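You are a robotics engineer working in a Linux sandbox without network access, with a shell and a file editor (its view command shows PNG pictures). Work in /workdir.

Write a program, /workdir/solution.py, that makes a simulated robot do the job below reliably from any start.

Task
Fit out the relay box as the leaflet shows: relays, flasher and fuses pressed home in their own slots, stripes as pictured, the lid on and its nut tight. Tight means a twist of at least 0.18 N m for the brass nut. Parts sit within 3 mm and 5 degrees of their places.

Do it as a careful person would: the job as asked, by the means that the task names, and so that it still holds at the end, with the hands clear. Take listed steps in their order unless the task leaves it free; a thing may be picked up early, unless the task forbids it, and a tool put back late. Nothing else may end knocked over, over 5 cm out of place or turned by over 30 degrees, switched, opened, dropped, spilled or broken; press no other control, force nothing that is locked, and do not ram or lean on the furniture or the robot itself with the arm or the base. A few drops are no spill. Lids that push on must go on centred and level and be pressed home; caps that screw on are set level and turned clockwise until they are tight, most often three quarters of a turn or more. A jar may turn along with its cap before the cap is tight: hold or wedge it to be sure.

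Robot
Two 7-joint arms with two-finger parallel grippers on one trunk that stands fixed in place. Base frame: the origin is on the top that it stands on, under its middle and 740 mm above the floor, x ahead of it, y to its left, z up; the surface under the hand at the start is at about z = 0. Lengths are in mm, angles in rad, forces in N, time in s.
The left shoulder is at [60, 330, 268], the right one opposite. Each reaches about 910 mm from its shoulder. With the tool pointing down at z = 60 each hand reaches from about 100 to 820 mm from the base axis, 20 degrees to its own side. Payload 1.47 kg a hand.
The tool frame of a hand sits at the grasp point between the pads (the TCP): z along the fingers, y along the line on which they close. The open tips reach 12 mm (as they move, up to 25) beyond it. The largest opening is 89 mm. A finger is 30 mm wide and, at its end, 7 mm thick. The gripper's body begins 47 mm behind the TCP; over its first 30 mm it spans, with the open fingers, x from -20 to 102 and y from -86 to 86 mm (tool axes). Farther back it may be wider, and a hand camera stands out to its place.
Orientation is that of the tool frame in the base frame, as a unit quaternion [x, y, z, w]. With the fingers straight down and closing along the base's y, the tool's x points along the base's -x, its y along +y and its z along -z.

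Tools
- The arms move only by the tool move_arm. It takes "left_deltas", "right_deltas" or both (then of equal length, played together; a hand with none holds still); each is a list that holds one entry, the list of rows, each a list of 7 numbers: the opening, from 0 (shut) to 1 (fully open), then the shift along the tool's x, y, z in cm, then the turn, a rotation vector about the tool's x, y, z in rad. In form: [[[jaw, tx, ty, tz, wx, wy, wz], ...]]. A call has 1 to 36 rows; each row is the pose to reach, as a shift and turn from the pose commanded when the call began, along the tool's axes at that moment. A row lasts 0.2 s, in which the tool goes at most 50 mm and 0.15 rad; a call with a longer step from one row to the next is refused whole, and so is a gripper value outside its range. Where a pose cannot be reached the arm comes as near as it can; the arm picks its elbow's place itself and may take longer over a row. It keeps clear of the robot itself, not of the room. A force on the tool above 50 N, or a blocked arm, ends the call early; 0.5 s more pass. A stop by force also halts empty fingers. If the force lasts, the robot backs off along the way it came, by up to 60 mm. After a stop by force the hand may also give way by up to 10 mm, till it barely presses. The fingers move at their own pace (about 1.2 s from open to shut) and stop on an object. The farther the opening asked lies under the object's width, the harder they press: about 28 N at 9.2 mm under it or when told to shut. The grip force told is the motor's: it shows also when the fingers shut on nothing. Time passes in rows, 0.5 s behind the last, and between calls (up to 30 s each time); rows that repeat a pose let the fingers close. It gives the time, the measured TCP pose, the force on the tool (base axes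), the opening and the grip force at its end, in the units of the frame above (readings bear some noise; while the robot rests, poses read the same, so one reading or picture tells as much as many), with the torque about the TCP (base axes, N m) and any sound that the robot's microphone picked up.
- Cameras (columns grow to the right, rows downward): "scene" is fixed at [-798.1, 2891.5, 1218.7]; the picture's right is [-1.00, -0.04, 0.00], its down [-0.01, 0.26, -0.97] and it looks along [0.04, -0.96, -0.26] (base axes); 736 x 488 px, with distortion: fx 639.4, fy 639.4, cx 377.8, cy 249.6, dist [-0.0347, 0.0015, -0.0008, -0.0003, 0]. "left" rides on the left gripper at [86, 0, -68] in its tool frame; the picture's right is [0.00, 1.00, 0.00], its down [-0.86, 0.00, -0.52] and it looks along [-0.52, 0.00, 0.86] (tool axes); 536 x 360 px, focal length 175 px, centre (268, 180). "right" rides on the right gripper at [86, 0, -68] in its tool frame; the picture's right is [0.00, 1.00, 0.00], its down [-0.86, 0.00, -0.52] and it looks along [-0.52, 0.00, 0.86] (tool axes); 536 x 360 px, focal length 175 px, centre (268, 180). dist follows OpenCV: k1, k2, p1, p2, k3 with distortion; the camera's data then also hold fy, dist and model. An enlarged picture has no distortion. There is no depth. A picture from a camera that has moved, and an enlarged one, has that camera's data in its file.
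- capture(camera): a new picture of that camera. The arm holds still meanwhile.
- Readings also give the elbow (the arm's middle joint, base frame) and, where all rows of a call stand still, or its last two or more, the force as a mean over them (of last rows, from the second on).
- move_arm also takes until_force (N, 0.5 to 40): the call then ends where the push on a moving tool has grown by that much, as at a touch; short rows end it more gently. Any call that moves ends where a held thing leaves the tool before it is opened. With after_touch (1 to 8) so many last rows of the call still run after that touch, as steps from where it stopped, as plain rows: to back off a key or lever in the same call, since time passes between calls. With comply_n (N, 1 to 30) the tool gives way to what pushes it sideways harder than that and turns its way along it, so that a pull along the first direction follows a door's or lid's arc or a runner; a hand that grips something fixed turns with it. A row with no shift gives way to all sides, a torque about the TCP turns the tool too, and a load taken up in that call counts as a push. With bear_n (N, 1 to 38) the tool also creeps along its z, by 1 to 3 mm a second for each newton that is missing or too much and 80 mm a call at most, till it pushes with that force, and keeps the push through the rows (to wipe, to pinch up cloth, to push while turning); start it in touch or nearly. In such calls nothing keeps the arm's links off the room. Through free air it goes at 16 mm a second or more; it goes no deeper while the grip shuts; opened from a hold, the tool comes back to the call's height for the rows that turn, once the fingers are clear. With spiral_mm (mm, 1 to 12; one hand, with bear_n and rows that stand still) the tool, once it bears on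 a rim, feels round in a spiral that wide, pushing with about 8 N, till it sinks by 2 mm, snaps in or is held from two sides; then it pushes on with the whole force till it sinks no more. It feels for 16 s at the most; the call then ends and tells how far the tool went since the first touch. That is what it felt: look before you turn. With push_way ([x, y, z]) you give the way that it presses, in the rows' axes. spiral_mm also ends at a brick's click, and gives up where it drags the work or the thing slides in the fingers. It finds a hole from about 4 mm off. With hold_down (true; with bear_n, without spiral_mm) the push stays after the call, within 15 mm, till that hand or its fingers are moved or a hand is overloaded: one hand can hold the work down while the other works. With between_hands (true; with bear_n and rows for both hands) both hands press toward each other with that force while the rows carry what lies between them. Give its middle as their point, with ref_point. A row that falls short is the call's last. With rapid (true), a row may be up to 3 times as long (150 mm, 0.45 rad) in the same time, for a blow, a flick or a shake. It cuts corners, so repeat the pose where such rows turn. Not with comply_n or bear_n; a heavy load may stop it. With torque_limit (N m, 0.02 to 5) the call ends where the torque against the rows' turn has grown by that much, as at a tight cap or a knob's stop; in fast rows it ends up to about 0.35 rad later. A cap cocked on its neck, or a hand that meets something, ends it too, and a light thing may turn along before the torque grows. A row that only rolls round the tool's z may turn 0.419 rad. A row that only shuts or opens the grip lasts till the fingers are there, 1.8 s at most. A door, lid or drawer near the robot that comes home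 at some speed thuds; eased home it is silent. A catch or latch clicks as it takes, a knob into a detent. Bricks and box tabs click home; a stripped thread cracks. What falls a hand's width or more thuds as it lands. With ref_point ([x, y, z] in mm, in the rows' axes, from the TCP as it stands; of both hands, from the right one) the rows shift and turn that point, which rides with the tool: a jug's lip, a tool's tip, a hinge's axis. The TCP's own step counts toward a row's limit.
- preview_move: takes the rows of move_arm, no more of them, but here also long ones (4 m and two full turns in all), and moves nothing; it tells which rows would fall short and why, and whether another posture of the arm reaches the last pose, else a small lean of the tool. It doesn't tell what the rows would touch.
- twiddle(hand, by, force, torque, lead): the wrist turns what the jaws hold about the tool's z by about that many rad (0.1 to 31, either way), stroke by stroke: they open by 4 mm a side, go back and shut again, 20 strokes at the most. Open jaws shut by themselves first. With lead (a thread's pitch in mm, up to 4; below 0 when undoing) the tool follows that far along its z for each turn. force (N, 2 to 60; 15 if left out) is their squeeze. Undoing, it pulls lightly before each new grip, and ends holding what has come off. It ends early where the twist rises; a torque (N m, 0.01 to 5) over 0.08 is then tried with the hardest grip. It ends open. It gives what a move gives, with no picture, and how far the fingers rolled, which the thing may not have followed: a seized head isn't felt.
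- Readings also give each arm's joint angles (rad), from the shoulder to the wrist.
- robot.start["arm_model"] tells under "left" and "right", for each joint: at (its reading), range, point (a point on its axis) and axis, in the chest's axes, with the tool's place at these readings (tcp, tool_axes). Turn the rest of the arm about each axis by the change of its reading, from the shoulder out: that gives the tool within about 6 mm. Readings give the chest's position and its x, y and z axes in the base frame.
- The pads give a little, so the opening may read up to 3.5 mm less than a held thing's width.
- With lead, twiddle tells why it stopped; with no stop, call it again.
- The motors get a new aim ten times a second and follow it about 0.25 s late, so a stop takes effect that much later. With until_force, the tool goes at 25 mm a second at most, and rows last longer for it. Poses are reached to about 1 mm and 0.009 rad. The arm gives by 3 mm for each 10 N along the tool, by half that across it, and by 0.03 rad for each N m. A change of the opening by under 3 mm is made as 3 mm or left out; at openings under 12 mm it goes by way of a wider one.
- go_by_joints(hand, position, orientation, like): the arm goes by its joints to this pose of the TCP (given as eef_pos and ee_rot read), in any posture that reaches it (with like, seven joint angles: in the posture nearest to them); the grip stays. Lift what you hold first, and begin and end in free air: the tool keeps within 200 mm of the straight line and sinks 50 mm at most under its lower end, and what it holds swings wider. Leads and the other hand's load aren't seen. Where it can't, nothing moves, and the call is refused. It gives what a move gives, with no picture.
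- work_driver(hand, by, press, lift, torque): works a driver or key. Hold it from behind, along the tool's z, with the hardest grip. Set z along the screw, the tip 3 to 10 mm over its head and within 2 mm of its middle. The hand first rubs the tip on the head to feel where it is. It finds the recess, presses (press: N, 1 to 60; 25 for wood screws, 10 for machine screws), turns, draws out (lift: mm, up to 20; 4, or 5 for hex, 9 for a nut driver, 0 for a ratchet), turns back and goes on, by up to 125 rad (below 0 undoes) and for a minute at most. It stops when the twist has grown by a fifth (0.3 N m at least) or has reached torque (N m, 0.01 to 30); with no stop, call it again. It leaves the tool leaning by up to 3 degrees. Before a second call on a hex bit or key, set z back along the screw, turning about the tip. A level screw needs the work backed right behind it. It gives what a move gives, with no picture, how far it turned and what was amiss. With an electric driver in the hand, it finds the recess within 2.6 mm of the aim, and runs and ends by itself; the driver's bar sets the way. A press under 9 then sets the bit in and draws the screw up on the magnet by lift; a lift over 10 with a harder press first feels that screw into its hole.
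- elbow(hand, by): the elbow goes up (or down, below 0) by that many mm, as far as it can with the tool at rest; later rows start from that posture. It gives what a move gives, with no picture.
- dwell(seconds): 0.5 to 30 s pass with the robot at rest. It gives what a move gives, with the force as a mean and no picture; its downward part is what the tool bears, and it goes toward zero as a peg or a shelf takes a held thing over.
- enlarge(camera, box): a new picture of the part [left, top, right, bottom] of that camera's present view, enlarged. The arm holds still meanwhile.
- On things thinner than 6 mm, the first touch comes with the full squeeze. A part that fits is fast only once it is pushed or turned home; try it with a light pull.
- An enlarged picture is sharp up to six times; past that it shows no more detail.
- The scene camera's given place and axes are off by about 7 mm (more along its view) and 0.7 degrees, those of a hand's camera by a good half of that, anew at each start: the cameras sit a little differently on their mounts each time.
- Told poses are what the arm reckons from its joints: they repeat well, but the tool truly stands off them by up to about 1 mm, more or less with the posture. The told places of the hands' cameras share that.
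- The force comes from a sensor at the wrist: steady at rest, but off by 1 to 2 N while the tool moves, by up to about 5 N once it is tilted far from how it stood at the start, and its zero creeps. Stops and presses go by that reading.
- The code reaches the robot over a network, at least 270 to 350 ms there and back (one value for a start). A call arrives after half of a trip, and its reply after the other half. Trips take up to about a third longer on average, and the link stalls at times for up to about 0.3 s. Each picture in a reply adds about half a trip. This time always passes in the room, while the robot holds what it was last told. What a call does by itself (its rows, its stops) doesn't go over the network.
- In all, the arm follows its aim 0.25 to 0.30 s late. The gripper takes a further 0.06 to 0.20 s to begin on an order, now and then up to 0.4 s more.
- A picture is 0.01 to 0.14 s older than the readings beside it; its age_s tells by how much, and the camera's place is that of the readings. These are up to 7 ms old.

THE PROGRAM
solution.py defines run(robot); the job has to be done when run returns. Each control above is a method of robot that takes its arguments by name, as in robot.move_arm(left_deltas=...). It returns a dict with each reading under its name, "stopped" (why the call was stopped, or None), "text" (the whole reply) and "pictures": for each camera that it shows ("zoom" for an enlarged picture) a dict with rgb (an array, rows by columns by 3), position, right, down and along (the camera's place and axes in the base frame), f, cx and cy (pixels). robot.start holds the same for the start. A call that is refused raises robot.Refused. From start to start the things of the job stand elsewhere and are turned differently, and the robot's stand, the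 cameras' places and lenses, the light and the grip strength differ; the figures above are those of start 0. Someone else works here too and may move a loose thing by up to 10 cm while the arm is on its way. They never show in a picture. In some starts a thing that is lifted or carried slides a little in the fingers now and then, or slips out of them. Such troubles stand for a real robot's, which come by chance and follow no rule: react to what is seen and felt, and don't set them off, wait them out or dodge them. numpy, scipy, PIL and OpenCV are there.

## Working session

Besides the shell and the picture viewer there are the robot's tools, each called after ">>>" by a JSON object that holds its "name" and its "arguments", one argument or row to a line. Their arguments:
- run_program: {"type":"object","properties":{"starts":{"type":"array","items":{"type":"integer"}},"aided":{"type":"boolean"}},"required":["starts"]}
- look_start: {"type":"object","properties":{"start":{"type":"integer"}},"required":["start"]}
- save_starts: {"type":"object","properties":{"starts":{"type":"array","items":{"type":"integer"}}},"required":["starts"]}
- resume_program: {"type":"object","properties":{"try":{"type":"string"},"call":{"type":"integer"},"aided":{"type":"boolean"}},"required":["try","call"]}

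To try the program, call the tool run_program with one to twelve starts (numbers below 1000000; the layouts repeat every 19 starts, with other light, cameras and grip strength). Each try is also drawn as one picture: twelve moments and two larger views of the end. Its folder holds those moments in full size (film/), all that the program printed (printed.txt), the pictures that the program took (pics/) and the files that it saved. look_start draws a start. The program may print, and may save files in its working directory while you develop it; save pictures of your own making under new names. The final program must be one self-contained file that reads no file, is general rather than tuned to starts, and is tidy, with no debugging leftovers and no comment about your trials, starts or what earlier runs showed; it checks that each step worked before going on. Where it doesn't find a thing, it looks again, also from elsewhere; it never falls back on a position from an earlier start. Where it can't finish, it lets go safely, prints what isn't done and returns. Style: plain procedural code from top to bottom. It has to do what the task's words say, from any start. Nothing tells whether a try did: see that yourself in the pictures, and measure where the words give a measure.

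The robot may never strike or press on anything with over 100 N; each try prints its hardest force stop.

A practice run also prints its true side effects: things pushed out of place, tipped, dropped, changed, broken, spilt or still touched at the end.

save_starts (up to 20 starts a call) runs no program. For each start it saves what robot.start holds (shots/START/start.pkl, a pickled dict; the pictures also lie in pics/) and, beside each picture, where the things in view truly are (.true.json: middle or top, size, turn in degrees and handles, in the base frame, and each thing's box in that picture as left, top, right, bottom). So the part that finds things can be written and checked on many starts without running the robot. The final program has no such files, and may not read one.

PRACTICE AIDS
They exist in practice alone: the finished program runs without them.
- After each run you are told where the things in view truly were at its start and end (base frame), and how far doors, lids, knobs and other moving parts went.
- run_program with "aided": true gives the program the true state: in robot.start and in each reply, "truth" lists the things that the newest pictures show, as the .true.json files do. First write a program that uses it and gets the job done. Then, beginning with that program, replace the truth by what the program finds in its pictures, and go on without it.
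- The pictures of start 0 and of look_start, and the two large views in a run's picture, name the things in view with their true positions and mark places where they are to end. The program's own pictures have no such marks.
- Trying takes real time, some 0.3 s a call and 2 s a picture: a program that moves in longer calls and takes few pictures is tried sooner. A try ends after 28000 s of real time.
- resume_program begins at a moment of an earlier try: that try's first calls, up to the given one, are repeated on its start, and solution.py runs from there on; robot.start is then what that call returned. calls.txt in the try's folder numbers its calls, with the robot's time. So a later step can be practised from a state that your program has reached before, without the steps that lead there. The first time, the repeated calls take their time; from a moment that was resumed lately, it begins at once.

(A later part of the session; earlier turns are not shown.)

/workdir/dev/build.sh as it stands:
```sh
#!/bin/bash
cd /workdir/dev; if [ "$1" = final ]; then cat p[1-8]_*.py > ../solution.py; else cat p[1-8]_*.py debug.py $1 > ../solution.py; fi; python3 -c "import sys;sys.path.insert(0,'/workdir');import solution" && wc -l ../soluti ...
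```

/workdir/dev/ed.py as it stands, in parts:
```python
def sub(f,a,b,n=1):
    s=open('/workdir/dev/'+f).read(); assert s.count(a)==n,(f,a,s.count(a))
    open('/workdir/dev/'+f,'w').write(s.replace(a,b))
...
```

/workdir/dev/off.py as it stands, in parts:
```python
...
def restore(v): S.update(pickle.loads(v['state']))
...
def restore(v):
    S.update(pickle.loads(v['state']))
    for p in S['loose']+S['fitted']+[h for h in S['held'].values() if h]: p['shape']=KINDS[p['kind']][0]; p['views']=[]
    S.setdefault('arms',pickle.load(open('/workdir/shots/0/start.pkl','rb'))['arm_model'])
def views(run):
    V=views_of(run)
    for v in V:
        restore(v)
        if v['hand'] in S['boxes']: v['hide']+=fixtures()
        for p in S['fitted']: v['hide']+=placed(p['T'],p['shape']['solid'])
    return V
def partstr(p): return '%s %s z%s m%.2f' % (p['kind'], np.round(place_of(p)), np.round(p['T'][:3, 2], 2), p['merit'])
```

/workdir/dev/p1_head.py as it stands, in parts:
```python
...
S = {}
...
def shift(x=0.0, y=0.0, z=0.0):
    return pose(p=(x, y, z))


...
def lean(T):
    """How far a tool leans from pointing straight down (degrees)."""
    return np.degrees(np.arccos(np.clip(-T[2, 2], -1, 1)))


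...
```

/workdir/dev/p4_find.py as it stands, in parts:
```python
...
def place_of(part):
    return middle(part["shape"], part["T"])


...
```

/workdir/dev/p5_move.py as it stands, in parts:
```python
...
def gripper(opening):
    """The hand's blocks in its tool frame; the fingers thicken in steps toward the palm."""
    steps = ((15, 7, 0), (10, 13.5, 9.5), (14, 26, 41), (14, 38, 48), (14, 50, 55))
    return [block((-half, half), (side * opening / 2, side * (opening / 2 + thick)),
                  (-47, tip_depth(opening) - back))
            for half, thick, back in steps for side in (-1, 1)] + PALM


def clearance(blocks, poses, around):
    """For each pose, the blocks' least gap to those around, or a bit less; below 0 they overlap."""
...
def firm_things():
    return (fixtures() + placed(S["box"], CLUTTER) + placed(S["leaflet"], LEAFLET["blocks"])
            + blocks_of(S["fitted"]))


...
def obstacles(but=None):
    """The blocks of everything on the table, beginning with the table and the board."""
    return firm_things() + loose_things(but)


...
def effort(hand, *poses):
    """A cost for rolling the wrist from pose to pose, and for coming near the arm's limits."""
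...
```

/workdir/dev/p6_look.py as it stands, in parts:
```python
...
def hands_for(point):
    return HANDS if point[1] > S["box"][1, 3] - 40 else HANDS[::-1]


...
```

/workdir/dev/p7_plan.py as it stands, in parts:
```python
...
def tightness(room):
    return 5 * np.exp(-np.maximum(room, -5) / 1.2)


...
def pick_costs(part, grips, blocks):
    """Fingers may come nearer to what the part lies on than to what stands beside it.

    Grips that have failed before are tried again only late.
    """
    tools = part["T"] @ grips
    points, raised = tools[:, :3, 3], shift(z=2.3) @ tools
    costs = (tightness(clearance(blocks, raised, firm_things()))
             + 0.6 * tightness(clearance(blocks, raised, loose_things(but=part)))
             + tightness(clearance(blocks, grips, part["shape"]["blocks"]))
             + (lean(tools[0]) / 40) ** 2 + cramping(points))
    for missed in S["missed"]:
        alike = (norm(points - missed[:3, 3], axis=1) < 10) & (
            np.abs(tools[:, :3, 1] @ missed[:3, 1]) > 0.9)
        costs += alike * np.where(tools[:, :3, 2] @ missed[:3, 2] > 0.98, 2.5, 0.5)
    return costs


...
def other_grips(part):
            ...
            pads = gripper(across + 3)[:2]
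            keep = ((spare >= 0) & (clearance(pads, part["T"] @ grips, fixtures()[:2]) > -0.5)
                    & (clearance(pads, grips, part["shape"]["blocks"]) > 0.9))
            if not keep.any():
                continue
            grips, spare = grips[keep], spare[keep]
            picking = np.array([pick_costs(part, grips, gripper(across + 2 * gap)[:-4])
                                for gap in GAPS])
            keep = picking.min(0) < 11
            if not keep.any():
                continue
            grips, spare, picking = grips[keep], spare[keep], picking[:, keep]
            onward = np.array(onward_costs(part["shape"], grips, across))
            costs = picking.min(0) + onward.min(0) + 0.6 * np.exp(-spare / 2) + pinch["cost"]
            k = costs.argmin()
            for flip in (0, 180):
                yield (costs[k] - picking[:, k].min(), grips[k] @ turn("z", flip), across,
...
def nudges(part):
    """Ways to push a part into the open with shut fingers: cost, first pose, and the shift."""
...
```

```bash
cd /workdir; cat dev/debug.py
```

```text
# ======== development hooks
import pickle, time, traceback
np.set_printoptions(precision=2, suppress=True, linewidth=200)
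LOG = []
def note(*a):
    with open('notes.txt', 'a') as f: print('[%.0f #%d]' % (S['reading']['time_s'], S.get('n', 0)), *a, file=f)
def brief(T):
    return '%s %s' % (np.round(T[:3, 3], 1), np.round(Rotation.from_matrix(T[:3, :3]).as_rotvec(degrees=True), 1))
def toolstr(T):
    return '%s l%.0f c%.0f' % (np.round(T[:3, 3], 1), lean(T), np.degrees(np.arctan2(-T[1, 0], -T[0, 0])))
def slim(part):
    return part and {k: v for k, v in part.items() if k not in ('views', 'shape')}
def state():
    d = {k: S.get(k) for k in ('mount_error', 'white', 'box', 'boxes', 'leaflet', 'missed', 'aim', 'opening')}
    d.update(hints=[slim(p) for p in S['hints']], loose=[slim(p) for p in S['loose']], fitted=[slim(p) for p in S['fitted']], held={h: slim(p) for h, p in S['held'].items()},
             reading={k: v for k, v in S['reading'].items() if k not in ('pictures', 'truth', 'arm_model')})
    return pickle.dumps(d)
_call = call
def call(control, **a):
    S['n'] = S.get('n', 0) + 1
    r = _call(control, **a)
    if r.get('truth'): S['truth_now'] = r['truth']
    extra = [l for l in r['text'].split('\n') if l and not l.startswith(('left_', 'right_', 'chest', 'time_s', 'left joints', 'right joints', 'head pan'))]
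    opts = {k: v for k, v in a.items() if not k.endswith('deltas')}
    hand = a.get('hand') or a.get('camera') or ('left' if 'left_deltas' in a else 'right')
    if control in ('enlarge', 'capture'):
        p = dict(r['pictures']['zoom' if control == 'enlarge' else hand])
        p.update(name=[f.name for f in traceback.extract_stack() if f.name[0] != '<'][-3], hand=hand, tcp={h: tcp(h) for h in HANDS}, width={h: width(h) for h in HANDS}, truth=r.get('truth'), n=S['n'], state=state())
        with open('log.pkl', 'ab') as f: pickle.dump(p, f)
        LOG.append(0); note('pic', len(LOG) - 1, hand[0], p['name'])
    elif control == 'preview_move':
        if 'every row is in reach' not in r:
            row = a[hand + '_deltas'][0]; note('preview', hand[0], len(row), toolstr(S['aim'][hand] @ small(np.r_[np.array(row[-1][1:4]) * 10, row[-1][4:]])), *extra)
    else:
        note(control if control != 'move_arm' else 'mv%d' % len(a[hand + '_deltas'][0]), hand[0], toolstr(tcp(hand)), 'F', r[hand + '_force'], 'w', width(hand), 'g', r[hand + '_gripper_force'], 'q', *np.round(r[hand + '_joint angles'], 1), opts or '', *extra)
    return r
def hook(name, before=None, after=None):
    inner = globals()[name]
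    def wrapper(*a, **k):
        t = time.process_time(); kept = before(*a, **k) if before else None
        try: r = inner(*a, **k)
        except Trouble as e:
            if not getattr(e, 'noted', 0): e.noted = 1; note('*TROUBLE in', name, e)
            raise
        if after: after(r, kept, time.process_time() - t, *a, **k)
        return r
    wrapper.__code__ = wrapper.__code__.replace(co_name='<hook>')
    globals()[name] = wrapper
def partstr(p): return '%s %s z%s m%.2f' % (p['kind'], np.round(place_of(p)), np.round(p['T'][:3, 2], 2), p['merit'])
hook('persist', lambda step, kind, seat: note('*STEP', kind, seat[:3, 3]))
hook('locate', None, lambda r, k, t, *a: note('locate', partstr(r), '%.1fs' % t))
hook('examine', None, lambda r, k, t, kind, p: note('*examine', kind, np.round(p), '->', r and partstr(r), '%.1fs' % t))
hook('survey', None, lambda r, k, t, h, st, kinds: note('*survey', h, st, '%.1fs' % t, '\n    ' + '\n    '.join(partstr(p) for p in S['loose'] if p['kind'] in kinds), '\n    hints', [(p['kind'], *np.round(place_of(p)).astype(int).tolist()) for p in S['hints'] if p['kind'] in kinds]))
hook('calibrate', None, lambda r, k, t, h, *a: note('*calibrate', h, brief(r), brief(S['mount_error'][h])))
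hook('find_leaflet', None, lambda r, *a: note('*leaflet', brief(r[0]), r[1]))
hook('find_box', None, lambda r, *a: note('*box', brief(r)))
hook('pick_up', None, lambda r, k, t, part, seat: note('*no way', part['kind'], '%.0fs' % t) if not r else note('*picked', part['kind'], r['hand'][0], r['then'], 'cost %.1f w%.0f gap%.1f' % (r['cost'], r['width'], r['gap']), toolstr(part['T'] @ r['grip'])))
def truemid(h):
    c = middle(S['held'][h]['shape'], held_pose(h)); T = held_pose(h); c = apply(T, (0, 0, (S['held'][h]['shape']['height'] - S['held'][h]['shape']['pins']) / 2))
    return [np.round(tcp(h)[:3, :3].T @ (t['centre'] - c), 1) for t in S.get('truth_now', []) if norm(t['centre'] - c) < 16][:1]
hook('press', None, lambda r, k, t, h, lim: S['held'][h] and note('pressed', lim, 'height %.1f' % ((r @ inv(S['held'][h]['grip']))[2, 3] - 58)))
hook('measure_grip', lambda h: S['held'][h]['grip'].copy(), lambda r, G, t, h: note('grip', 'err', *truemid(h), 'mid', apply(inv(S['held'][h]['grip']), middle(S['held'][h]['shape'], np.eye(4))) - apply(inv(G), middle(S['held'][h]['shape'], np.eye(4))), 'rot', np.degrees(rotvec(inv(S['held'][h]['grip']) @ G)), 'score', np.round(S.get('scores', [])[-4:], 2)))
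hook('deck_in', None, lambda r, k, t, v, h: note('deck', v['hand'][0], None if r is None else brief(inv(S['boxes'][v['hand']]) @ r), '%.2f' % S['scores'][-1]))
hook('refine', None, lambda r, *a, **k: S.setdefault('scores', []).append(r[1]))
hook('hover', None, lambda r, k, t, h, seat, height: note('hover', brief(inv(S['boxes'][h] @ seat) @ r), 'deck %.2f' % S['scores'][-1]))
hook('nudge', None, lambda r, k, t, part: note('*nudge', partstr(part), r, partstr(S['loose'][-1]), '%.0fs' % t))
hook('feel_top', None, lambda r, *a: note('*top %.1f' % r, 'snaps', S['snaps']))
hook('insert', None, lambda r, *a: note('*inserted', 'snaps', S['snaps']))
for _n in ('travel', 'fit_plug', 'fit_lid', 'fit_nut', 'recover', 'hand_over', 'set_down', 'park'): hook(_n)
_run = run
def run(robot):
    try:
        _run(robot)
    except Exception:
        note('*CRASH', traceback.format_exc()); print(traceback.format_exc()[-500:])
    finally:
        import resource; note('*END', resource.getrusage(0).ru_maxrss // 1000, 'MB', 'cpu %.0f' % time.process_time())
```

```bash
cd /workdir; cat > dev/t22.py <<'E'
exec(open('/workdir/dev/off.py').read())
def toolstr(T): return '%s l%.0f c%.0f' % (np.round(T[:3, 3], 1), lean(T), np.degrees(np.arctan2(-T[1, 0], -T[0, 0])))
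V=views(sys.argv[1]); v=V[int(sys.argv[2])]; restore(v); kind=sys.argv[3]
S['missed']=[]
part=[p for p in S['loose'] if p['kind']==kind][-1]; print(partstr(part), 'box', S['box'][:3,3])
print([partstr(p) for p in S['loose'] if p is not part and norm(place_of(p)-place_of(part))<120])
t=time.time(); N=list(nudges(part)); print(len(N), time.time()-t)
ways = [(cost + effort(hand, first, push @ first) + 1.2 * rank, hand, first, push) for cost, first, push in N for rank, hand in enumerate(hands_for(place_of(part)))]
for c,h,first,push in sorted(ways,key=lambda w:w[0])[:10]:
    print('%.1f'%c,h,toolstr(first),first[:3,2],push[:3,3], 'room', clearance(gripper(0),[shift(z=2.3)@first],obstacles(but=part)[2:]))
E
python3 dev/t22.py 020_start22 120 'yellow fuse'; python3 dev/t22.py 020_start30 141 'red fuse'; python3 dev/t13.py 020_start30 141 'red fuse'; python3 dev/t13.py 020_start28 193 nut;  python3 dev/t13.py 020_start28 70 'orange fuse'
```

```text
yellow fuse [254. 162.  16.] z[ 0.93  0.36 -0.  ] m0.95 box [347.15  49.98  58.02]
['red fuse [237. 236.  40.] z[-0.02 -0.02  1.  ] m0.91']
0 0.4768373966217041
red fuse [198. 318.  16.] z[-0.29 -0.96 -0.  ] m0.86 box [297.03 -49.84  58.  ]
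[]
59 0.4606912136077881
-21.8 left [169.7 318.1  43.2] l25 c180 [-0.42  0.   -0.91] [50.  0.  0.] room [4.11]
-21.5 left [169.7 318.1  39.8] l25 c90 [-0.42  0.   -0.91] [50.  0.  0.] room [2.59]
-21.2 left [169.7 318.1  39.8] l25 c-90 [-0.42 -0.   -0.91] [50.  0.  0.] room [2.59]
-20.7 left [169.7 318.1  43.2] l25 c-0 [-0.42  0.   -0.91] [50.  0.  0.] room [4.11]
-20.6 right [169.7 318.1  43.2] l25 c180 [-0.42  0.   -0.91] [50.  0.  0.] room [4.11]
-20.6 right [169.7 318.1  43.2] l25 c-0 [-0.42  0.   -0.91] [50.  0.  0.] room [4.11]
-20.4 right [169.7 318.1  39.8] l25 c-90 [-0.42 -0.   -0.91] [50.  0.  0.] room [2.59]
-19.1 right [169.7 318.1  39.8] l25 c90 [-0.42  0.   -0.91] [50.  0.  0.] room [2.59]
-19.0 left [169.7 318.1  43.2] l25 c180 [-0.42  0.   -0.91] [25.  0.  0.] room [4.11]
-18.9 left [173.6 324.5  43.2] l25 c165 [-0.41  0.11 -0.91] [24.15 -6.47  0.  ] room [6.86]
red fuse [198. 318.  16.] z[-0.29 -0.96 -0.  ] m0.86
6.5 r pass 29.2 4.5 [202.4 333.4  36.1] l0 c-107 [(4, 10, 2.5), (6, 10, 2.6), (0, 10, 7.1)]
7.4 r pass 29.2 4.5 [202.4 333.4  36.1] l0 c73 [(5, 10, 2.5), (7, 10, 2.6), (1, 10, 7.1)]
7.7 r lay 29.2 4.5 [199.6 324.4  41. ] l30 c-107 [(0, 10, 6.6), (1, 2, 8.2), (3, 2, 13.2)]
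7.7 r lay 29.2 4.5 [198.8 321.8  40.6] l15 c-107 [(1, 2, 4.1), (3, 2, 9.1), (0, 10, 13.2)]
8.5 r lay 29.2 4.5 [199.6 324.4  41. ] l30 c73 [(1, 10, 6.6), (0, 2, 8.2), (2, 2, 13.2)]
8.6 r lay 29.2 4.5 [198.8 321.8  40.6] l15 c73 [(0, 2, 4.1), (2, 2, 9.1), (1, 10, 13.2)]
10.1 l lay 29.2 4.5 [199.6 324.4  41. ] l30 c73 [(1, 10, 6.6), (0, 2, 8.2), (2, 2, 13.2)]
10.4 l lay 29.2 4.5 [199.6 324.4  41. ] l30 c-107 [(0, 10, 6.6), (1, 2, 8.2), (3, 2, 13.2)]
10.7 l pass 29.2 4.5 [202.4 333.4  36.1] l0 c73 [(5, 10, 2.5), (7, 10, 2.6), (1, 10, 7.1)]
11.0 l pass 29.2 4.5 [202.4 333.4  36.1] l0 c-107 [(4, 10, 2.5), (6, 10, 2.6), (0, 10, 7.1)]
11.3 l lay 29.2 4.5 [196.7 314.9  39.5] l45 c-107 [(1, 2, -0.1), (3, 2, 4.9), (0, 2, 8.0)]
12.1 l lay 29.2 4.5 [198.8 321.8  40.6] l15 c73 [(0, 2, 4.1), (2, 2, 9.1), (1, 10, 13.2)]
12.2 r lay 29.2 4.5 [196.7 314.9  39.5] l45 c-107 [(1, 2, -0.1), (3, 2, 4.9), (0, 2, 8.0)]
12.4 l lay 29.2 4.5 [198.8 321.8  40.6] l15 c-107 [(1, 2, 4.1), (3, 2, 9.1), (0, 10, 13.2)]
13.0 l lay 29.2 4.5 [200.7 327.6  38.4] l15 c73 [(7, 10, 0.4), (0, 2, 1.9), (5, 10, 2.7)]
13.3 l lay 29.2 4.5 [200.7 327.6  38.4] l15 c-107 [(6, 10, 0.4), (1, 2, 1.9), (4, 10, 2.7)]
15.4 r lay 29.2 4.5 [200.7 327.6  38.4] l15 c-107 [(6, 10, 0.4), (1, 2, 1.9), (4, 10, 2.7)]
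16.2 r lay 29.2 4.5 [200.7 327.6  38.4] l15 c73 [(7, 10, 0.4), (0, 2, 1.9), (5, 10, 2.7)]
327.9 l lay 29.2 4.5 [196.7 314.9  39.5] l45 c73 [(11, 2, -15.4), (0, 2, -0.1), (2, 2, 4.9)]
329.9 r lay 29.2 4.5 [196.7 314.9  39.5] l45 c73 [(11, 2, -15.4), (0, 2, -0.1), (2, 2, 4.9)]
nut [113.  21.  12.] z[-1.   -0.04  0.  ] m0.67
6.7 l lay 26.6 4.5 [97.8 20.8 29.3] l15 c2 [(1, 2, 73.3), (3, 2, 77.9), (9, 2, 79.0)]
6.7 l lay 26.6 4.5 [97.8 20.8 29.3] l15 c-178 [(11, 38, 51.4), (11, 9, 51.4), (0, 2, 73.3)]
7.4 l lay 26.6 4.5 [96.  20.8 29.8] l30 c2 [(1, 2, 76.3), (3, 2, 81.7), (9, 2, 86.4)]
7.4 l lay 26.6 4.5 [96.  20.8 29.8] l30 c-178 [(0, 2, 76.3), (2, 2, 81.7), (11, 9, 85.8)]
7.6 l lay 26.6 4.5 [109.4  21.3  30.8] l15 c2 [(10, 9, 25.5), (10, 38, 25.5), (13, 38, 31.4)]
7.9 r lay 26.6 4.5 [97.8 20.8 29.3] l15 c-178 [(11, 38, 51.4), (11, 9, 51.4), (0, 2, 73.3)]
7.9 r lay 26.6 4.5 [97.8 20.8 29.3] l15 c2 [(1, 2, 73.3), (3, 2, 77.9), (9, 2, 79.0)]
7.9 l lay 26.6 4.5 [112.8  21.4  31.9] l30 c2 [(13, 38, 17.1), (13, 9, 17.1), (14, 9, 17.4)]
8.6 r lay 26.6 4.5 [96.  20.8 29.8] l30 c-178 [(0, 2, 76.3), (2, 2, 81.7), (11, 9, 85.8)]
8.6 r lay 26.6 4.5 [96.  20.8 29.8] l30 c2 [(1, 2, 76.3), (3, 2, 81.7), (9, 2, 86.4)]
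8.6 l lay 26.6 4.5 [94.5 20.7 28.5] l45 c-178 [(0, 2, 78.6), (2, 2, 84.7), (8, 2, 92.1)]
8.8 r lay 26.6 4.5 [109.4  21.3  30.8] l15 c2 [(10, 9, 25.5), (10, 38, 25.5), (13, 38, 31.4)]
9.0 l lay 26.6 4.5 [102.7  21.   28.5] l0 c2 [(10, 9, 57.0), (10, 38, 57.0), (13, 38, 65.6)]
9.0 l lay 26.6 4.5 [102.7  21.   28.5] l0 c-178 [(11, 9, 23.6), (11, 38, 23.6), (11, 7, 44.5)]
9.1 r lay 26.6 4.5 [112.8  21.4  31.9] l30 c2 [(13, 38, 17.1), (13, 9, 17.1), (14, 9, 17.4)]
9.8 r lay 26.6 4.5 [94.5 20.7 28.5] l45 c-178 [(0, 2, 78.6), (2, 2, 84.7), (8, 2, 92.1)]
10.2 r lay 26.6 4.5 [102.7  21.   28.5] l0 c-178 [(11, 9, 23.6), (11, 38, 23.6), (11, 7, 44.5)]
10.2 r lay 26.6 4.5 [102.7  21.   28.5] l0 c2 [(10, 9, 57.0), (10, 38, 57.0), (13, 38, 65.6)]
47.4 l lay 26.6 4.5 [94.5 20.7 28.5] l45 c2 [(1, 2, 78.6), (3, 2, 84.7), (9, 2, 92.1)]
48.6 r lay 26.6 4.5 [94.5 20.7 28.5] l45 c2 [(1, 2, 78.6), (3, 2, 84.7), (9, 2, 92.1)]
330.1 l lay 26.6 4.5 [109.4  21.3  30.8] l15 c-178 [(11, 38, -5.1), (11, 9, -5.1), (11, 7, 10.9)]
330.4 l lay 26.6 4.5 [112.8  21.4  31.9] l30 c-178 [(11, 38, -22.4), (11, 9, -22.4), (11, 5, -12.2)]
331.3 l lay 26.6 4.5 [115.3  21.5  33.8] l45 c-178 [(11, 4, -23.2), (11, 5, -22.1), (12, 38, -16.2)]
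331.3 l lay 26.6 4.5 [115.3  21.5  33.8] l45 c2 [(13, 38, -6.5), (13, 9, -6.5), (14, 38, -1.4)]
orange fuse [267. 279.  16.] z[ 0.23 -0.97 -0.  ] m0.90
9.2 l lay 34.3 4.5 [261.8 284.4  37.8] l0 c-167 [(0, 30, -0.8), (2, 29, 4.7), (0, 29, 5.0)]
9.5 l lay 34.3 4.5 [259.8 283.9  40.2] l15 c-167 [(0, 30, -0.7), (2, 29, 4.9), (0, 29, 5.2)]
9.7 l lay 34.3 4.5 [261.8 284.4  37.8] l0 c13 [(1, 30, -0.8), (3, 29, 4.7), (1, 29, 5.0)]
10.0 l lay 34.3 4.5 [259.8 283.9  40.2] l15 c13 [(1, 30, -0.7), (3, 29, 4.9), (1, 29, 5.2)]
10.5 r lay 34.3 4.5 [261.8 284.4  37.8] l0 c-167 [(0, 30, -0.8), (2, 29, 4.7), (0, 29, 5.0)]
10.6 r lay 34.3 4.5 [261.8 284.4  37.8] l0 c13 [(1, 30, -0.8), (3, 29, 4.7), (1, 29, 5.0)]
10.8 r lay 34.3 4.5 [259.8 283.9  40.2] l15 c-167 [(0, 30, -0.7), (2, 29, 4.9), (0, 29, 5.2)]
10.9 r lay 34.3 4.5 [259.8 283.9  40.2] l15 c13 [(1, 30, -0.7), (3, 29, 4.9), (1, 29, 5.2)]
11.1 l lay 34.3 4.5 [266.  285.4  41. ] l30 c-167 [(0, 30, -0.9), (2, 29, 4.7), (0, 29, 5.0)]
11.6 l lay 34.3 4.5 [266.  285.4  41. ] l30 c13 [(1, 30, -0.9), (3, 29, 4.7), (1, 29, 5.0)]
13.7 l lay 34.3 1.5 [272.2 286.8  40.1] l45 c13 [(1, 30, -0.7), (0, 3, 1.6), (3, 29, 3.6)]
14.8 r lay 34.3 4.5 [266.  285.4  41. ] l30 c-167 [(0, 30, -0.9), (2, 29, 4.7), (0, 29, 5.0)]
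14.8 r lay 34.3 4.5 [266.  285.4  41. ] l30 c13 [(1, 30, -0.9), (3, 29, 4.7), (1, 29, 5.0)]
22.3 r lay 34.3 1.5 [272.2 286.8  40.1] l45 c13 [(1, 30, -0.7), (0, 3, 1.6), (3, 29, 3.6)]
68.8 l lay 34.3 1.5 [272.2 286.8  40.1] l45 c-167 [(0, 30, -0.7), (1, 3, 1.6), (2, 29, 3.6)]
77.8 r lay 34.3 1.5 [272.2 286.8  40.1] l45 c-167 [(0, 30, -0.7), (1, 3, 1.6), (2, 29, 3.6)]
```

```bash
cd /workdir; python3 - <<'E'
exec(open('dev/ed.py').read())
print(open('dev/ed.py').read())
E
```

```text
def sub(f,a,b,n=1):
    s=open('/workdir/dev/'+f).read(); assert s.count(a)==n,(f,a,s.count(a))
    open('/workdir/dev/'+f,'w').write(s.replace(a,b))
def between(f,a,b,new):
    s=open('/workdir/dev/'+f).read(); i=s.index(a); j=s.index(b,i) if b else len(s)
    open('/workdir/dev/'+f,'w').write(s[:i]+new+s[j:])
```

```bash
cd /workdir; python3 - <<'E'
exec(open('dev/ed.py').read())
sub('p7_plan.py','''    points, raised = tools[:, :3, 3], shift(z=2.3) @ tools
    costs = (tightness(clearance(blocks, raised, firm_things()))
             + 0.6''','''    points, raised, firm = tools[:, :3, 3], shift(z=2.3) @ tools, firm_things()
    floor, racks, rest = firm[:2], firm[2:4], firm[4:]
    costs = (sum(tightness(clearance(blocks, raised, each)) for each in (floor, racks, rest))
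             + 0.6''')
sub('p7_plan.py','keep = picking.min(0) < 11','keep = picking.min(0) < 12')
E
python3 dev/t13.py 020_start22 120 'yellow fuse' | head -12;  python3 dev/t13.py 020_start28 70 'orange fuse' | head -6; grep -n '\*' runs/020_start23/notes.txt | sed -e 's/  */ /g' | cut -c1-150 | grep -E 'picked' ; grep -nE 'pic .*(close_views|examine)' runs/020_start23/notes.txt | head -30 | cut -c1-60 | tr '\n' ';'
```

```text
yellow fuse [254. 162.  16.] z[ 0.93  0.36 -0.  ] m0.95
9.6 l lay 34.3 2.5 [250.1 154.3  37.9] l0 c111 [(2, 4, -0.1), (0, 4, 0.1), (0, 2, 4.6)]
10.2 l lay 34.3 2.5 [250.1 154.3  37.9] l0 c-69 [(3, 4, -0.1), (1, 4, 0.1), (1, 2, 4.6)]
10.9 r lay 34.3 2.5 [250.1 154.3  37.9] l0 c-69 [(3, 4, -0.1), (1, 4, 0.1), (1, 2, 4.6)]
10.9 l pass 24.4 1.5 [226.6 151.6  37.6] l0 c21 [(3, 2, -0.1), (1, 2, 4.1), (0, 5, 16.7)]
10.9 l pass 24.4 1.5 [226.6 151.6  37.6] l0 c-159 [(2, 2, -0.1), (0, 2, 4.1), (1, 5, 16.7)]
11.1 r lay 34.3 2.5 [250.1 154.3  37.9] l0 c111 [(2, 4, -0.1), (0, 4, 0.1), (0, 2, 4.6)]
11.2 r lay 34.3 2.5 [247.9 160.2  41. ] l30 c-69 [(1, 4, 1.2), (1, 2, 3.2), (3, 4, 4.3)]
11.4 r lay 34.3 2.5 [247.9 160.2  41. ] l30 c111 [(0, 4, 1.2), (0, 2, 3.2), (2, 4, 4.3)]
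11.8 l lay 34.3 1.5 [248.8 157.9  39.2] l15 c111 [(0, 4, 0.3), (2, 4, 1.7), (0, 2, 3.3)]
12.0 r lay 34.3 1.5 [248.8 157.9  39.2] l15 c-69 [(1, 4, 0.3), (3, 4, 1.7), (1, 2, 3.3)]
12.1 r pass 24.4 1.5 [226.6 151.6  37.6] l0 c-159 [(2, 2, -0.1), (0, 2, 4.1), (1, 5, 16.7)]
orange fuse [267. 279.  16.] z[ 0.23 -0.97 -0.  ] m0.90
9.5 l lay 34.3 4.5 [259.8 283.9  40.2] l15 c-167 [(0, 30, -0.7), (2, 29, 4.9), (0, 29, 5.2)]
9.8 l lay 34.3 4.5 [256.  283.   37.8] l0 c-167 [(0, 30, -0.8), (2, 29, 4.7), (0, 29, 5.0)]
10.0 l lay 34.3 4.5 [259.8 283.9  40.2] l15 c13 [(1, 30, -0.7), (3, 29, 4.9), (1, 29, 5.2)]
10.3 l lay 34.3 4.5 [256.  283.   37.8] l0 c13 [(1, 30, -0.8), (3, 29, 4.7), (1, 29, 5.0)]
10.7 r lay 34.3 4.5 [256.  283.   37.8] l0 c-167 [(0, 30, -0.8), (2, 29, 4.7), (0, 29, 5.0)]
96:[158 #67] *picked black relay l fit cost 0.2 w28 gap4.5 [362.3 374.7 68.3] l0 c180
163:[229 #115] *picked black relay l fit cost 0.3 w28 gap4.5 [362.4 206.6 68.4] l0 c180
228:[299 #162] *picked purple relay l fit cost 0.4 w28 gap4.5 [362.4 318.6 68.5] l0 c180
292:[371 #209] *picked flasher l fit cost 0.2 w30 gap4.5 [362.6 262.4 74.3] l0 c135
362:[451 #261] *picked yellow fuse l pass cost 2.6 w29 gap4.5 [455.4 367.4 36.8] l0 c-153
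387:[500 #283] *picked green fuse l lay cost 3.4 w29 gap4.5 [420.2 386. 37.6] l0 c-151
412:[542 #303] *picked green fuse l lay cost 3.4 w29 gap4.5 [419.6 259.2 37.5] l0 c-150
439:[588 #323] *picked green fuse l pass cost 2.4 w29 gap4.5 [293.5 255.4 36.9] l0 c-151
525:[697 #394] *picked orange fuse l lay cost 4.0 w34 gap2.5 [419.5 335.2 37.6] l0 c-146
549:[739 #414] *picked orange fuse l lay cost 3.4 w34 gap4.5 [431. 262.6 37.8] l0 c-180
573:[779 #434] *picked orange fuse l pass cost 2.5 w29 gap4.5 [299.5 251.4 37.1] l0 c90
657:[888 #504] *picked yellow fuse r pass cost 2.3 w29 gap4.5 [199.8 -35. 37.8] l0 c-30
736:[988 #568] *picked blue fuse l pass cost 2.9 w29 gap2.5 [257.5 111.9 36.1] l0 c-168
813:[1081 #630] *picked yellow fuse l lay cost 3.4 w29 gap4.5 [331.7 414.6 37.7] l0 c137
835:[1129 #653] *picked yellow fuse r pass cost 2.3 w29 gap4.5 [212.2 -74.1 37.7] l0 c150
911:[1223 #712] *picked red fuse l pass cost 2.2 w29 gap4.5 [311.4 351.7 37.5] l0 c-168
998:[1343 #780] *picked lid r fit cost 0.7 w40 gap4.5 [ 319.5 -178.5 89.1] l0 c160
1081:[1441 #851] *picked nut l fit cost 0.2 w27 gap4.5 [184.9 50.5 39.1] l0 c86
75:[132 #58] pic 19 l close_views;77:[135 #60] pic 20 l close_views;144:[205 #106] pic 28 l close_views;146:[208 #108] pic 29 l close_views;210:[278 #153] pic 37 l close_views;212:[279 #155] pic 38 l close_views;275:[347 #200] pic 46 l close_views;277:[350 #202] pic 47 l close_views;344:[424 #252] pic 55 l close_views;346:[427 #254] pic 56 l close_views;372:[480 #274] pic 58 l close_views;374:[482 #276] pic 59 l close_views;395:[518 #294] pic 61 l close_views;397:[520 #296] pic 62 l close_views;420:[561 #314] pic 64 l close_views;422:[563 #316] pic 65 l close_views;510:[677 #385] pic 77 l close_views;512:[679 #387] pic 78 l close_views;533:[716 #405] pic 80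 l close_views;535:[719 #407] pic 81 l close_views;557:[757 #425] pic 83 l close_views;559:[758 #427] pic 84 l close_views;643:[867 #495] pic 96 r close_views;645:[869 #497] pic 97 r close_views;721:[967 #559] pic 109 l close_views;723:[970 #561] pic 110 l close_views;798:[1059 #621] pic 122 l close_views;800:[1060 #623] pic 123 l close_views;824:[1112 #644] pic 125 r close_views;826:[1114 #646] pic 126 r close_views;
```

```bash
cd /workdir; dev/build.sh
```

```text
1921 ../solution.py
```

>>> {"name": "run_program", "arguments": {
  "starts": [22,28,30,24,33,35],
  "aided": true
}}

```text
start 22: the program ran to its end; ended at 1544 s after 853 calls; force stops 0; side effects: none; picture: runs/022_start22/film.png
truly, at the start (base frame, mm): clear lid middle [358.0, -231.0, 43.0], turned 64.0 degrees; blade fuse middle [296.0, 296.0, 17.0], turned 59.0 degrees; blade fuse middle [428.0, 343.0, 17.0], turned -70.0 degrees; blade fuse middle [292.0, 358.0, 17.0], turned 88.0 degrees; blade fuse middle [420.0, 277.0, 17.0], turned -26.0 degrees; blade fuse middle [247.0, 160.0, 17.0], turned -131.0 degrees; blade fuse middle [237.0, 236.0, 35.0], turned -90.0 degrees; lamp relay middle [362.0, 375.0, 38.0], turned -90.0 degrees; lamp relay middle [362.0, 207.0, 38.0], turned 0.0 degrees; horn relay middle [362.0, 319.0, 38.0], turned -180.0 degrees; flasher can middle [362.0, 263.0, 41.0], turned -90.0 degrees; brass nut middle [167.0, -32.0, 12.0], turned 24.0 degrees; wiring leaflet middle [567.0, 152.0, 133.0], turned -89.0 degrees; relay box middle [347.0, 50.0, 69.0], turned -90.0 degrees; wiring board middle [312.0, 50.0, 15.0], turned -90.0 degrees; ignition coil box middle [302.0, 525.0, 28.0], turned -84.0 degrees
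truly, at the end (base frame, mm): clear lid middle [349.0, 51.0, 80.0], turned 90.0 degrees; blade fuse middle [326.0, 123.0, 63.0], turned 90.0 degrees; blade fuse middle [326.0, 94.0, 63.0], turned 90.0 degrees; blade fuse middle [326.0, 65.0, 63.0], turned 90.0 degrees; blade fuse middle [326.0, 36.0, 63.0], turned 90.0 degrees; blade fuse middle [326.0, 7.0, 63.0], turned 90.0 degrees; blade fuse middle [326.0, -22.0, 63.0], turned -90.0 degrees; lamp relay middle [377.0, 119.0, 66.0], turned -90.0 degrees; lamp relay middle [377.0, 73.0, 66.0], turned -90.0 degrees; horn relay middle [377.0, 27.0, 66.0], turned -90.0 degrees; flasher can middle [377.0, -19.0, 69.0], turned -90.0 degrees; brass nut middle [348.0, 50.0, 118.0], turned -11.0 degrees; ignition coil box middle [302.0, 525.0, 28.0], turned -84.0 degrees; red tape gun middle [315.0, -425.0, 29.0], turned 0.0 degrees; brake cylinder middle [202.0, 520.0, 23.0], turned -102.0 degrees
yellow fuse: the yellow fuse slipped out of the fingers
The relay box is fitted out.

start 28: the program ran to its end; ended at 1694 s after 902 calls; force stops 0; side effects: none; picture: runs/022_start28/film.png
truly, at the start (base frame, mm): clear lid middle [277.0, -331.0, 43.0], turned -4.0 degrees; blade fuse middle [199.0, -31.0, 17.0], turned 1.0 degrees; blade fuse middle [265.0, 286.0, 17.0], turned 70.0 degrees; blade fuse middle [287.0, 372.0, 17.0], turned 97.0 degrees; blade fuse middle [187.0, 294.0, 35.0], turned -90.0 degrees; blade fuse middle [248.0, 329.0, 17.0], turned -67.0 degrees; blade fuse middle [369.0, 361.0, 17.0], turned 72.0 degrees; lamp relay middle [312.0, 325.0, 38.0], turned -90.0 degrees; lamp relay middle [312.0, 157.0, 38.0], turned 0.0 degrees; horn relay middle [312.0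, 269.0, 38.0], turned 180.0 degrees; flasher can middle [312.0, 213.0, 41.0], turned -90.0 degrees; brass nut middle [113.0, 23.0, 13.0], turned -88.0 degrees; wiring leaflet middle [513.0, 4.0, 133.0], turned -91.0 degrees; disc sander plug middle [750.0, 142.0, 200.0], turned 180.0 degrees; relay box middle [297.0, 0.0, 69.0], turned -90.0 degrees; ignition coil box middle [252.0, 475.0, 28.0], turned -84.0 degrees
truly, at the end (base frame, mm): clear lid middle [299.0, 0.0, 80.0], turned 90.0 degrees; blade fuse middle [276.0, 72.0, 63.0], turned 90.0 degrees; blade fuse middle [276.0, 43.0, 63.0], turned 90.0 degrees; blade fuse middle [276.0, -44.0, 63.0], turned -90.0 degrees; blade fuse middle [276.0, -15.0, 63.0], turned -90.0 degrees; blade fuse middle [276.0, 14.0, 63.0], turned -90.0 degrees; blade fuse middle [275.0, -73.0, 63.0], turned 90.0 degrees; lamp relay middle [327.0, 69.0, 66.0], turned -91.0 degrees; lamp relay middle [327.0, 23.0, 66.0], turned -90.0 degrees; horn relay middle [327.0, -23.0, 66.0], turned -91.0 degrees; flasher can middle [327.0, -69.0, 69.0], turned -90.0 degrees; brass nut middle [298.0, 0.0, 119.0], turned -48.0 degrees; red tape gun middle [265.0, -475.0, 29.0], turned 0.0 degrees; ignition coil box middle [252.0, 475.0, 28.0], turned -84.0 degrees; brake cylinder middle [152.0, 470.0, 23.0], turned -102.0 degrees
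The relay box is fitted out.

start 30: the program ran to its end; ended at 1750 s after 971 calls; force stops 0; side effects: none; picture: runs/022_start30/film.png
truly, at the start (base frame, mm): clear lid middle [307.0, -295.0, 43.0], turned -86.0 degrees; blade fuse middle [384.0, 200.0, 17.0], turned 22.0 degrees; blade fuse middle [374.0, 316.0, 17.0], turned 111.0 degrees; blade fuse middle [190.0, -93.0, 17.0], turned -6.0 degrees; blade fuse middle [258.0, 210.0, 17.0], turned -24.0 degrees; blade fuse middle [312.0, 316.0, 17.0], turned 91.0 degrees; blade fuse middle [199.0, 324.0, 17.0], turned 80.0 degrees; lamp relay middle [312.0, 275.0, 38.0], turned -90.0 degrees; lamp relay middle [312.0, 107.0, 38.0], turned 0.0 degrees; horn relay middle [312.0, 219.0, 38.0], turned -180.0 degrees; flasher can middle [312.0, 163.0, 41.0], turned -90.0 degrees; brass nut middle [129.0, -28.0, 20.0], turned 171.0 degrees; wiring leaflet middle [524.0, -16.0, 133.0], turned -89.0 degrees; relay box middle [297.0, -50.0, 69.0], turned -90.0 degrees; wiring board middle [262.0, -50.0, 15.0], turned -90.0 degrees; disc sander plug middle [750.0, 92.0, 200.0], turned 180.0 degrees
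truly, at the end (base frame, mm): clear lid middle [299.0, -49.0, 80.0], turned -90.0 degrees; blade fuse middle [276.0, 23.0, 63.0], turned 90.0 degrees; blade fuse middle [276.0, -6.0, 63.0], turned 90.0 degrees; blade fuse middle [276.0, -93.0, 63.0], turned -90.0 degrees; blade fuse middle [276.0, -64.0, 63.0], turned 90.0 degrees; blade fuse middle [276.0, -35.0, 63.0], turned 90.0 degrees; blade fuse middle [276.0, -122.0, 63.0], turned 90.0 degrees; lamp relay middle [327.0, 19.0, 66.0], turned -91.0 degrees; lamp relay middle [327.0, -27.0, 66.0], turned -90.0 degrees; horn relay middle [327.0, -73.0, 66.0], turned -90.0 degrees; flasher can middle [327.0, -119.0, 69.0], turned -90.0 degrees; brass nut middle [298.0, -50.0, 119.0], turned -171.0 degrees; red tape gun middle [265.0, -525.0, 29.0], turned 0.0 degrees; ignition coil box middle [252.0, 425.0, 28.0], turned -84.0 degrees; brake cylinder middle [152.0, 420.0, 23.0], turned -102.0 degrees
red fuse: the fingers missed the red fuse
The relay box is fitted out.

start 24: the program ran to its end; ended at 1812 s after 930 calls; force stops 0; side effects: none; picture: runs/022_start24/film.png
truly, at the start (base frame, mm): clear lid middle [307.0, -263.0, 43.0], turned -90.0 degrees; blade fuse middle [406.0, 350.0, 10.0], turned 0.0 degrees; blade fuse middle [355.0, 351.0, 17.0], turned -53.0 degrees; blade fuse middle [239.0, 223.0, 17.0], turned -117.0 degrees; blade fuse middle [269.0, 312.0, 17.0], turned 50.0 degrees; blade fuse middle [188.0, 111.0, 17.0], turned -58.0 degrees; blade fuse middle [193.0, 64.0, 17.0], turned 133.0 degrees; lamp relay middle [312.0, 325.0, 38.0], turned -90.0 degrees; lamp relay middle [312.0, 157.0, 38.0], turned 0.0 degrees; horn relay middle [312.0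, 269.0, 38.0], turned -180.0 degrees; flasher can middle [312.0, 213.0, 41.0], turned -90.0 degrees; brass nut middle [154.0, -126.0, 20.0], turned -117.0 degrees; wiring leaflet middle [525.0, -39.0, 133.0], turned -91.0 degrees; relay box middle [297.0, 0.0, 69.0], turned -90.0 degrees; wiring board middle [262.0, 0.0, 15.0], turned -90.0 degrees; ignition coil box middle [252.0, 475.0, 28.0], turned -84.0 degrees
truly, at the end (base frame, mm): clear lid middle [299.0, 1.0, 80.0], turned -90.0 degrees; blade fuse middle [276.0, 73.0, 63.0], turned 90.0 degrees; blade fuse middle [276.0, 44.0, 63.0], turned 90.0 degrees; blade fuse middle [276.0, 15.0, 63.0], turned 90.0 degrees; blade fuse middle [276.0, -14.0, 63.0], turned 90.0 degrees; blade fuse middle [276.0, -43.0, 63.0], turned 90.0 degrees; blade fuse middle [276.0, -72.0, 63.0], turned 90.0 degrees; lamp relay middle [327.0, 69.0, 66.0], turned -91.0 degrees; lamp relay middle [327.0, 23.0, 66.0], turned -90.0 degrees; horn relay middle [327.0, -23.0, 66.0], turned -90.0 degrees; flasher can middle [327.0, -69.0, 69.0], turned -91.0 degrees; brass nut middle [298.0, 0.0, 119.0], turned -138.0 degrees; red tape gun middle [265.0, -475.0, 29.0], turned 0.0 degrees; ignition coil box middle [252.0, 475.0, 28.0], turned -84.0 degrees; brake cylinder middle [152.0, 470.0, 23.0], turned -102.0 degrees
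green fuse: the fingers missed the green fuse
The relay box is fitted out.

start 33: the program ran to its end; ended at 1464 s after 796 calls; force stops 0; side effects: none; picture: runs/022_start33/film.png
truly, at the start (base frame, mm): clear lid middle [357.0, -295.0, 43.0], turned -86.0 degrees; blade fuse middle [252.0, -8.0, 17.0], turned -54.0 degrees; blade fuse middle [297.0, 296.0, 17.0], turned 58.0 degrees; blade fuse middle [237.0, 100.0, 35.0], turned -90.0 degrees; blade fuse middle [241.0, -60.0, 17.0], turned -148.0 degrees; blade fuse middle [245.0, -125.0, 17.0], turned 4.0 degrees; blade fuse middle [284.0, 207.0, 17.0], turned 37.0 degrees; lamp relay middle [362.0, 275.0, 38.0], turned -90.0 degrees; lamp relay middle [362.0, 107.0, 38.0], turned 0.0 degrees; horn relay middle [362.0, 219.0, 38.0], turned -180.0 degrees; flasher can middle [362.0, 163.0, 41.0], turned -90.0 degrees; brass nut middle [190.0, -338.0, 20.0], turned -119.0 degrees; relay box middle [347.0, -50.0, 69.0], turned -90.0 degrees; wiring leaflet middle [573.0, -40.0, 133.0], turned -88.0 degrees; ignition coil box middle [302.0, 425.0, 28.0], turned -84.0 degrees; wiring board middle [312.0, -50.0, 15.0], turned -90.0 degrees
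truly, at the end (base frame, mm): clear lid middle [349.0, -49.0, 80.0], turned -90.0 degrees; blade fuse middle [326.0, 22.0, 63.0], turned 90.0 degrees; blade fuse middle [326.0, -7.0, 63.0], turned 90.0 degrees; blade fuse middle [326.0, -94.0, 63.0], turned -90.0 degrees; blade fuse middle [326.0, -65.0, 63.0], turned 90.0 degrees; blade fuse middle [326.0, -36.0, 63.0], turned -90.0 degrees; blade fuse middle [326.0, -123.0, 63.0], turned 90.0 degrees; lamp relay middle [377.0, 19.0, 66.0], turned -90.0 degrees; lamp relay middle [377.0, -27.0, 66.0], turned -90.0 degrees; horn relay middle [377.0, -73.0, 66.0], turned -90.0 degrees; flasher can middle [377.0, -119.0, 69.0], turned -90.0 degrees; brass nut middle [348.0, -50.0, 118.0], turned -106.0 degrees; red tape gun middle [315.0, -525.0, 29.0], turned 0.0 degrees; ignition coil box middle [302.0, 425.0, 28.0], turned -84.0 degrees; brake cylinder middle [202.0, 420.0, 23.0], turned -102.0 degrees
The relay box is fitted out.

start 35: the program ran to its end; ended at 1360 s after 802 calls; force stops 0; side effects: none; picture: runs/022_start35/film.png
truly, at the start (base frame, mm): clear lid middle [249.0, -324.0, 43.0], turned 178.0 degrees; blade fuse middle [282.0, 264.0, 17.0], turned -146.0 degrees; blade fuse middle [237.0, 280.0, 35.0], turned -90.0 degrees; blade fuse middle [426.0, 245.0, 17.0], turned -88.0 degrees; blade fuse middle [313.0, 316.0, 17.0], turned 81.0 degrees; blade fuse middle [419.0, 329.0, 13.0], turned 90.0 degrees; blade fuse middle [442.0, 177.0, 17.0], turned 1.0 degrees; lamp relay middle [362.0, 275.0, 38.0], turned -90.0 degrees; lamp relay middle [362.0, 107.0, 38.0], turned 0.0 degrees; horn relay middle [362.0, 219.0, 38.0], turned -180.0 degrees; flasher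 can middle [362.0, 163.0, 41.0], turned -90.0 degrees; brass nut middle [226.0, -2.0, 20.0], turned 115.0 degrees; relay box middle [347.0, -50.0, 69.0], turned -90.0 degrees; wiring leaflet middle [581.0, -42.0, 133.0], turned -90.0 degrees; wiring board middle [312.0, -50.0, 15.0], turned -90.0 degrees; ignition coil box middle [302.0, 425.0, 28.0], turned -84.0 degrees
truly, at the end (base frame, mm): clear lid middle [249.0, -324.0, 43.0], turned 178.0 degrees; blade fuse middle [326.0, 22.0, 63.0], turned 90.0 degrees; blade fuse middle [326.0, -7.0, 63.0], turned -90.0 degrees; blade fuse middle [326.0, -36.0, 63.0], turned 90.0 degrees; blade fuse middle [325.0, -65.0, 63.0], turned -90.0 degrees; blade fuse middle [419.0, 331.0, 13.0], turned 90.0 degrees; blade fuse middle [443.0, 177.0, 17.0], turned 0.0 degrees; lamp relay middle [377.0, 19.0, 66.0], turned -89.0 degrees; lamp relay middle [377.0, -27.0, 66.0], turned -91.0 degrees; horn relay middle [377.0, -73.0, 66.0], turned -90.0 degrees; flasher can middle [376.0, -119.0, 69.0], turned -90.0 degrees; brass nut middle [226.0, -2.0, 20.0], turned 115.0 degrees; red tape gun middle [315.0, -525.0, 29.0], turned 0.0 degrees; ignition coil box middle [302.0, 425.0, 28.0], turned -84.0 degrees; brake cylinder middle [202.0, 420.0, 23.0], turned -102.0 degrees
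yellow fuse: there is no way to get at the yellow fuse
yellow fuse: there is no way to get at the yellow fuse
yellow fuse: there is no way to get at the yellow fuse
yellow fuse: there is no way to get at the yellow fuse
yellow fuse: there is no way to get at the yellow fuse
yellow fuse: there is no way to get at the yellow fuse
yellow fuse: there is no way to get at the yellow fuse
yellow fuse: there is no way to get at the yellow fuse
yellow fuse: the yellow fuse is nowhere to be seen
yellow fuse: the yellow fuse is nowhere to be seen
Stopped, as the yellow fuse could not be fitted. Not done: yellow fuse, red fuse, lid, nut.
```

```bash
cd /workdir; grep -n '\*' runs/022_start35/notes.txt | sed -e 's/  */ /g' | cut -c1-170 | sed -n '/STEP yellow fuse \[-22. -43/,$p' | head -40; grep -n 'STEP yellow' runs/022_start35/notes.txt
```

```text
717:[978 #565] *STEP yellow fuse [-22. -43.5 0. ]
727:[991 #573] *examine yellow fuse [414. 336. 7.] -> yellow fuse [414. 334. 12.] z[-0.75 0.61 -0.27] m0.86 3.7s
729:[999 #575] *no way yellow fuse 0s
730:[999 #575] *nudge yellow fuse [414. 334. 12.] z[-0.75 0.61 -0.27] m0.86 False yellow fuse [414. 334. 12.] z[-0.75 0.61 -0.27] m0.86 0s
731:[999 #575] *TROUBLE in fit_plug there is no way to get at the yellow fuse
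741:[1006 #580] *examine yellow fuse [229. 2. 23.] -> None 5.3s
749:[1015 #588] *survey left ((-40, 290, 300), 90, 15) 1.1s 
760:[1028 #598] *survey right ((-40, 290, 300), 90, 15) 0.2s 
771:[1042 #605] *examine yellow fuse [416. 341. 9.] -> yellow fuse [413. 334. 11.] z[-0.75 0.61 -0.26] m0.90 3.8s
773:[1051 #607] *no way yellow fuse 0s
774:[1051 #607] *nudge yellow fuse [413. 334. 11.] z[-0.75 0.61 -0.26] m0.90 False yellow fuse [413. 334. 11.] z[-0.75 0.61 -0.26] m0.90 0s
775:[1051 #607] *TROUBLE in fit_plug there is no way to get at the yellow fuse
783:[1055 #615] *survey left ((-110, 170, 300), 170, 15) 2.4s 
794:[1067 #625] *survey right ((-110, 170, 300), 170, 15) 0.9s 
804:[1080 #632] *examine yellow fuse [418. 343. 3.] -> yellow fuse [413. 335. 11.] z[-0.74 0.61 -0.26] m0.88 2.1s
806:[1086 #634] *no way yellow fuse 0s
807:[1086 #634] *nudge yellow fuse [413. 335. 11.] z[-0.74 0.61 -0.26] m0.88 False yellow fuse [413. 335. 11.] z[-0.74 0.61 -0.26] m0.88 0s
808:[1086 #634] *TROUBLE in fit_plug there is no way to get at the yellow fuse
817:[1092 #639] *examine yellow fuse [232. -2. 20.] -> None 4.5s
825:[1102 #647] *survey left ((20, 120, 260), 45, 25) 2.3s 
839:[1123 #660] *survey right ((20, 120, 260), 45, 25) 1.6s 
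850:[1141 #670] *survey left ((55, 230, 370), 25, 17) 0.5s 
861:[1158 #680] *survey right ((55, 230, 370), 25, 17) 0.2s 
874:[1172 #688] *examine yellow fuse [415. 337. 6.] -> yellow fuse [413. 335. 11.] z[-0.75 0.61 -0.27] m0.88 4.8s
876:[1181 #690] *no way yellow fuse 0s
877:[1181 #690] *nudge yellow fuse [413. 335. 11.] z[-0.75 0.61 -0.27] m0.88 False yellow fuse [413. 335. 11.] z[-0.75 0.61 -0.27] m0.88 0s
878:[1181 #690] *TROUBLE in fit_plug there is no way to get at the yellow fuse
886:[1187 #698] *survey left ((-40, 290, 300), 90, 15) 1.1s 
897:[1200 #708] *survey right ((-40, 290, 300), 90, 15) 0.2s 
909:[1213 #715] *examine yellow fuse [414. 336. 10.] -> yellow fuse [414. 335. 11.] z[-0.75 0.61 -0.26] m0.85 4.5s
911:[1221 #717] *no way yellow fuse 0s
912:[1221 #717] *nudge yellow fuse [414. 335. 11.] z[-0.75 0.61 -0.26] m0.85 False yellow fuse [414. 335. 11.] z[-0.75 0.61 -0.26] m0.85 0s
913:[1221 #717] *TROUBLE in fit_plug there is no way to get at the yellow fuse
921:[1225 #725] *survey left ((-110, 170, 300), 170, 15) 2.2s 
932:[1236 #735] *survey right ((-110, 170, 300), 170, 15) 0.6s 
944:[1248 #742] *examine yellow fuse [419. 344. 3.] -> yellow fuse [413. 335. 11.] z[-0.75 0.62 -0.25] m0.90 5.2s
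946:[1256 #744] *no way yellow fuse 0s
947:[1256 #744] *nudge yellow fuse [413. 335. 11.] z[-0.75 0.62 -0.25] m0.90 False yellow fuse [413. 335. 11.] z[-0.75 0.62 -0.25] m0.90 0s
948:[1256 #744] *TROUBLE in fit_plug there is no way to get at the yellow fuse
957:[1263 #753] *survey left ((20, 120, 260), 45, 25) 2.2s 
512:[670 #391] *STEP yellow fuse [-22.   14.5   0. ]
717:[978 #565] *STEP yellow fuse [-22.  -43.5   0. ]
```

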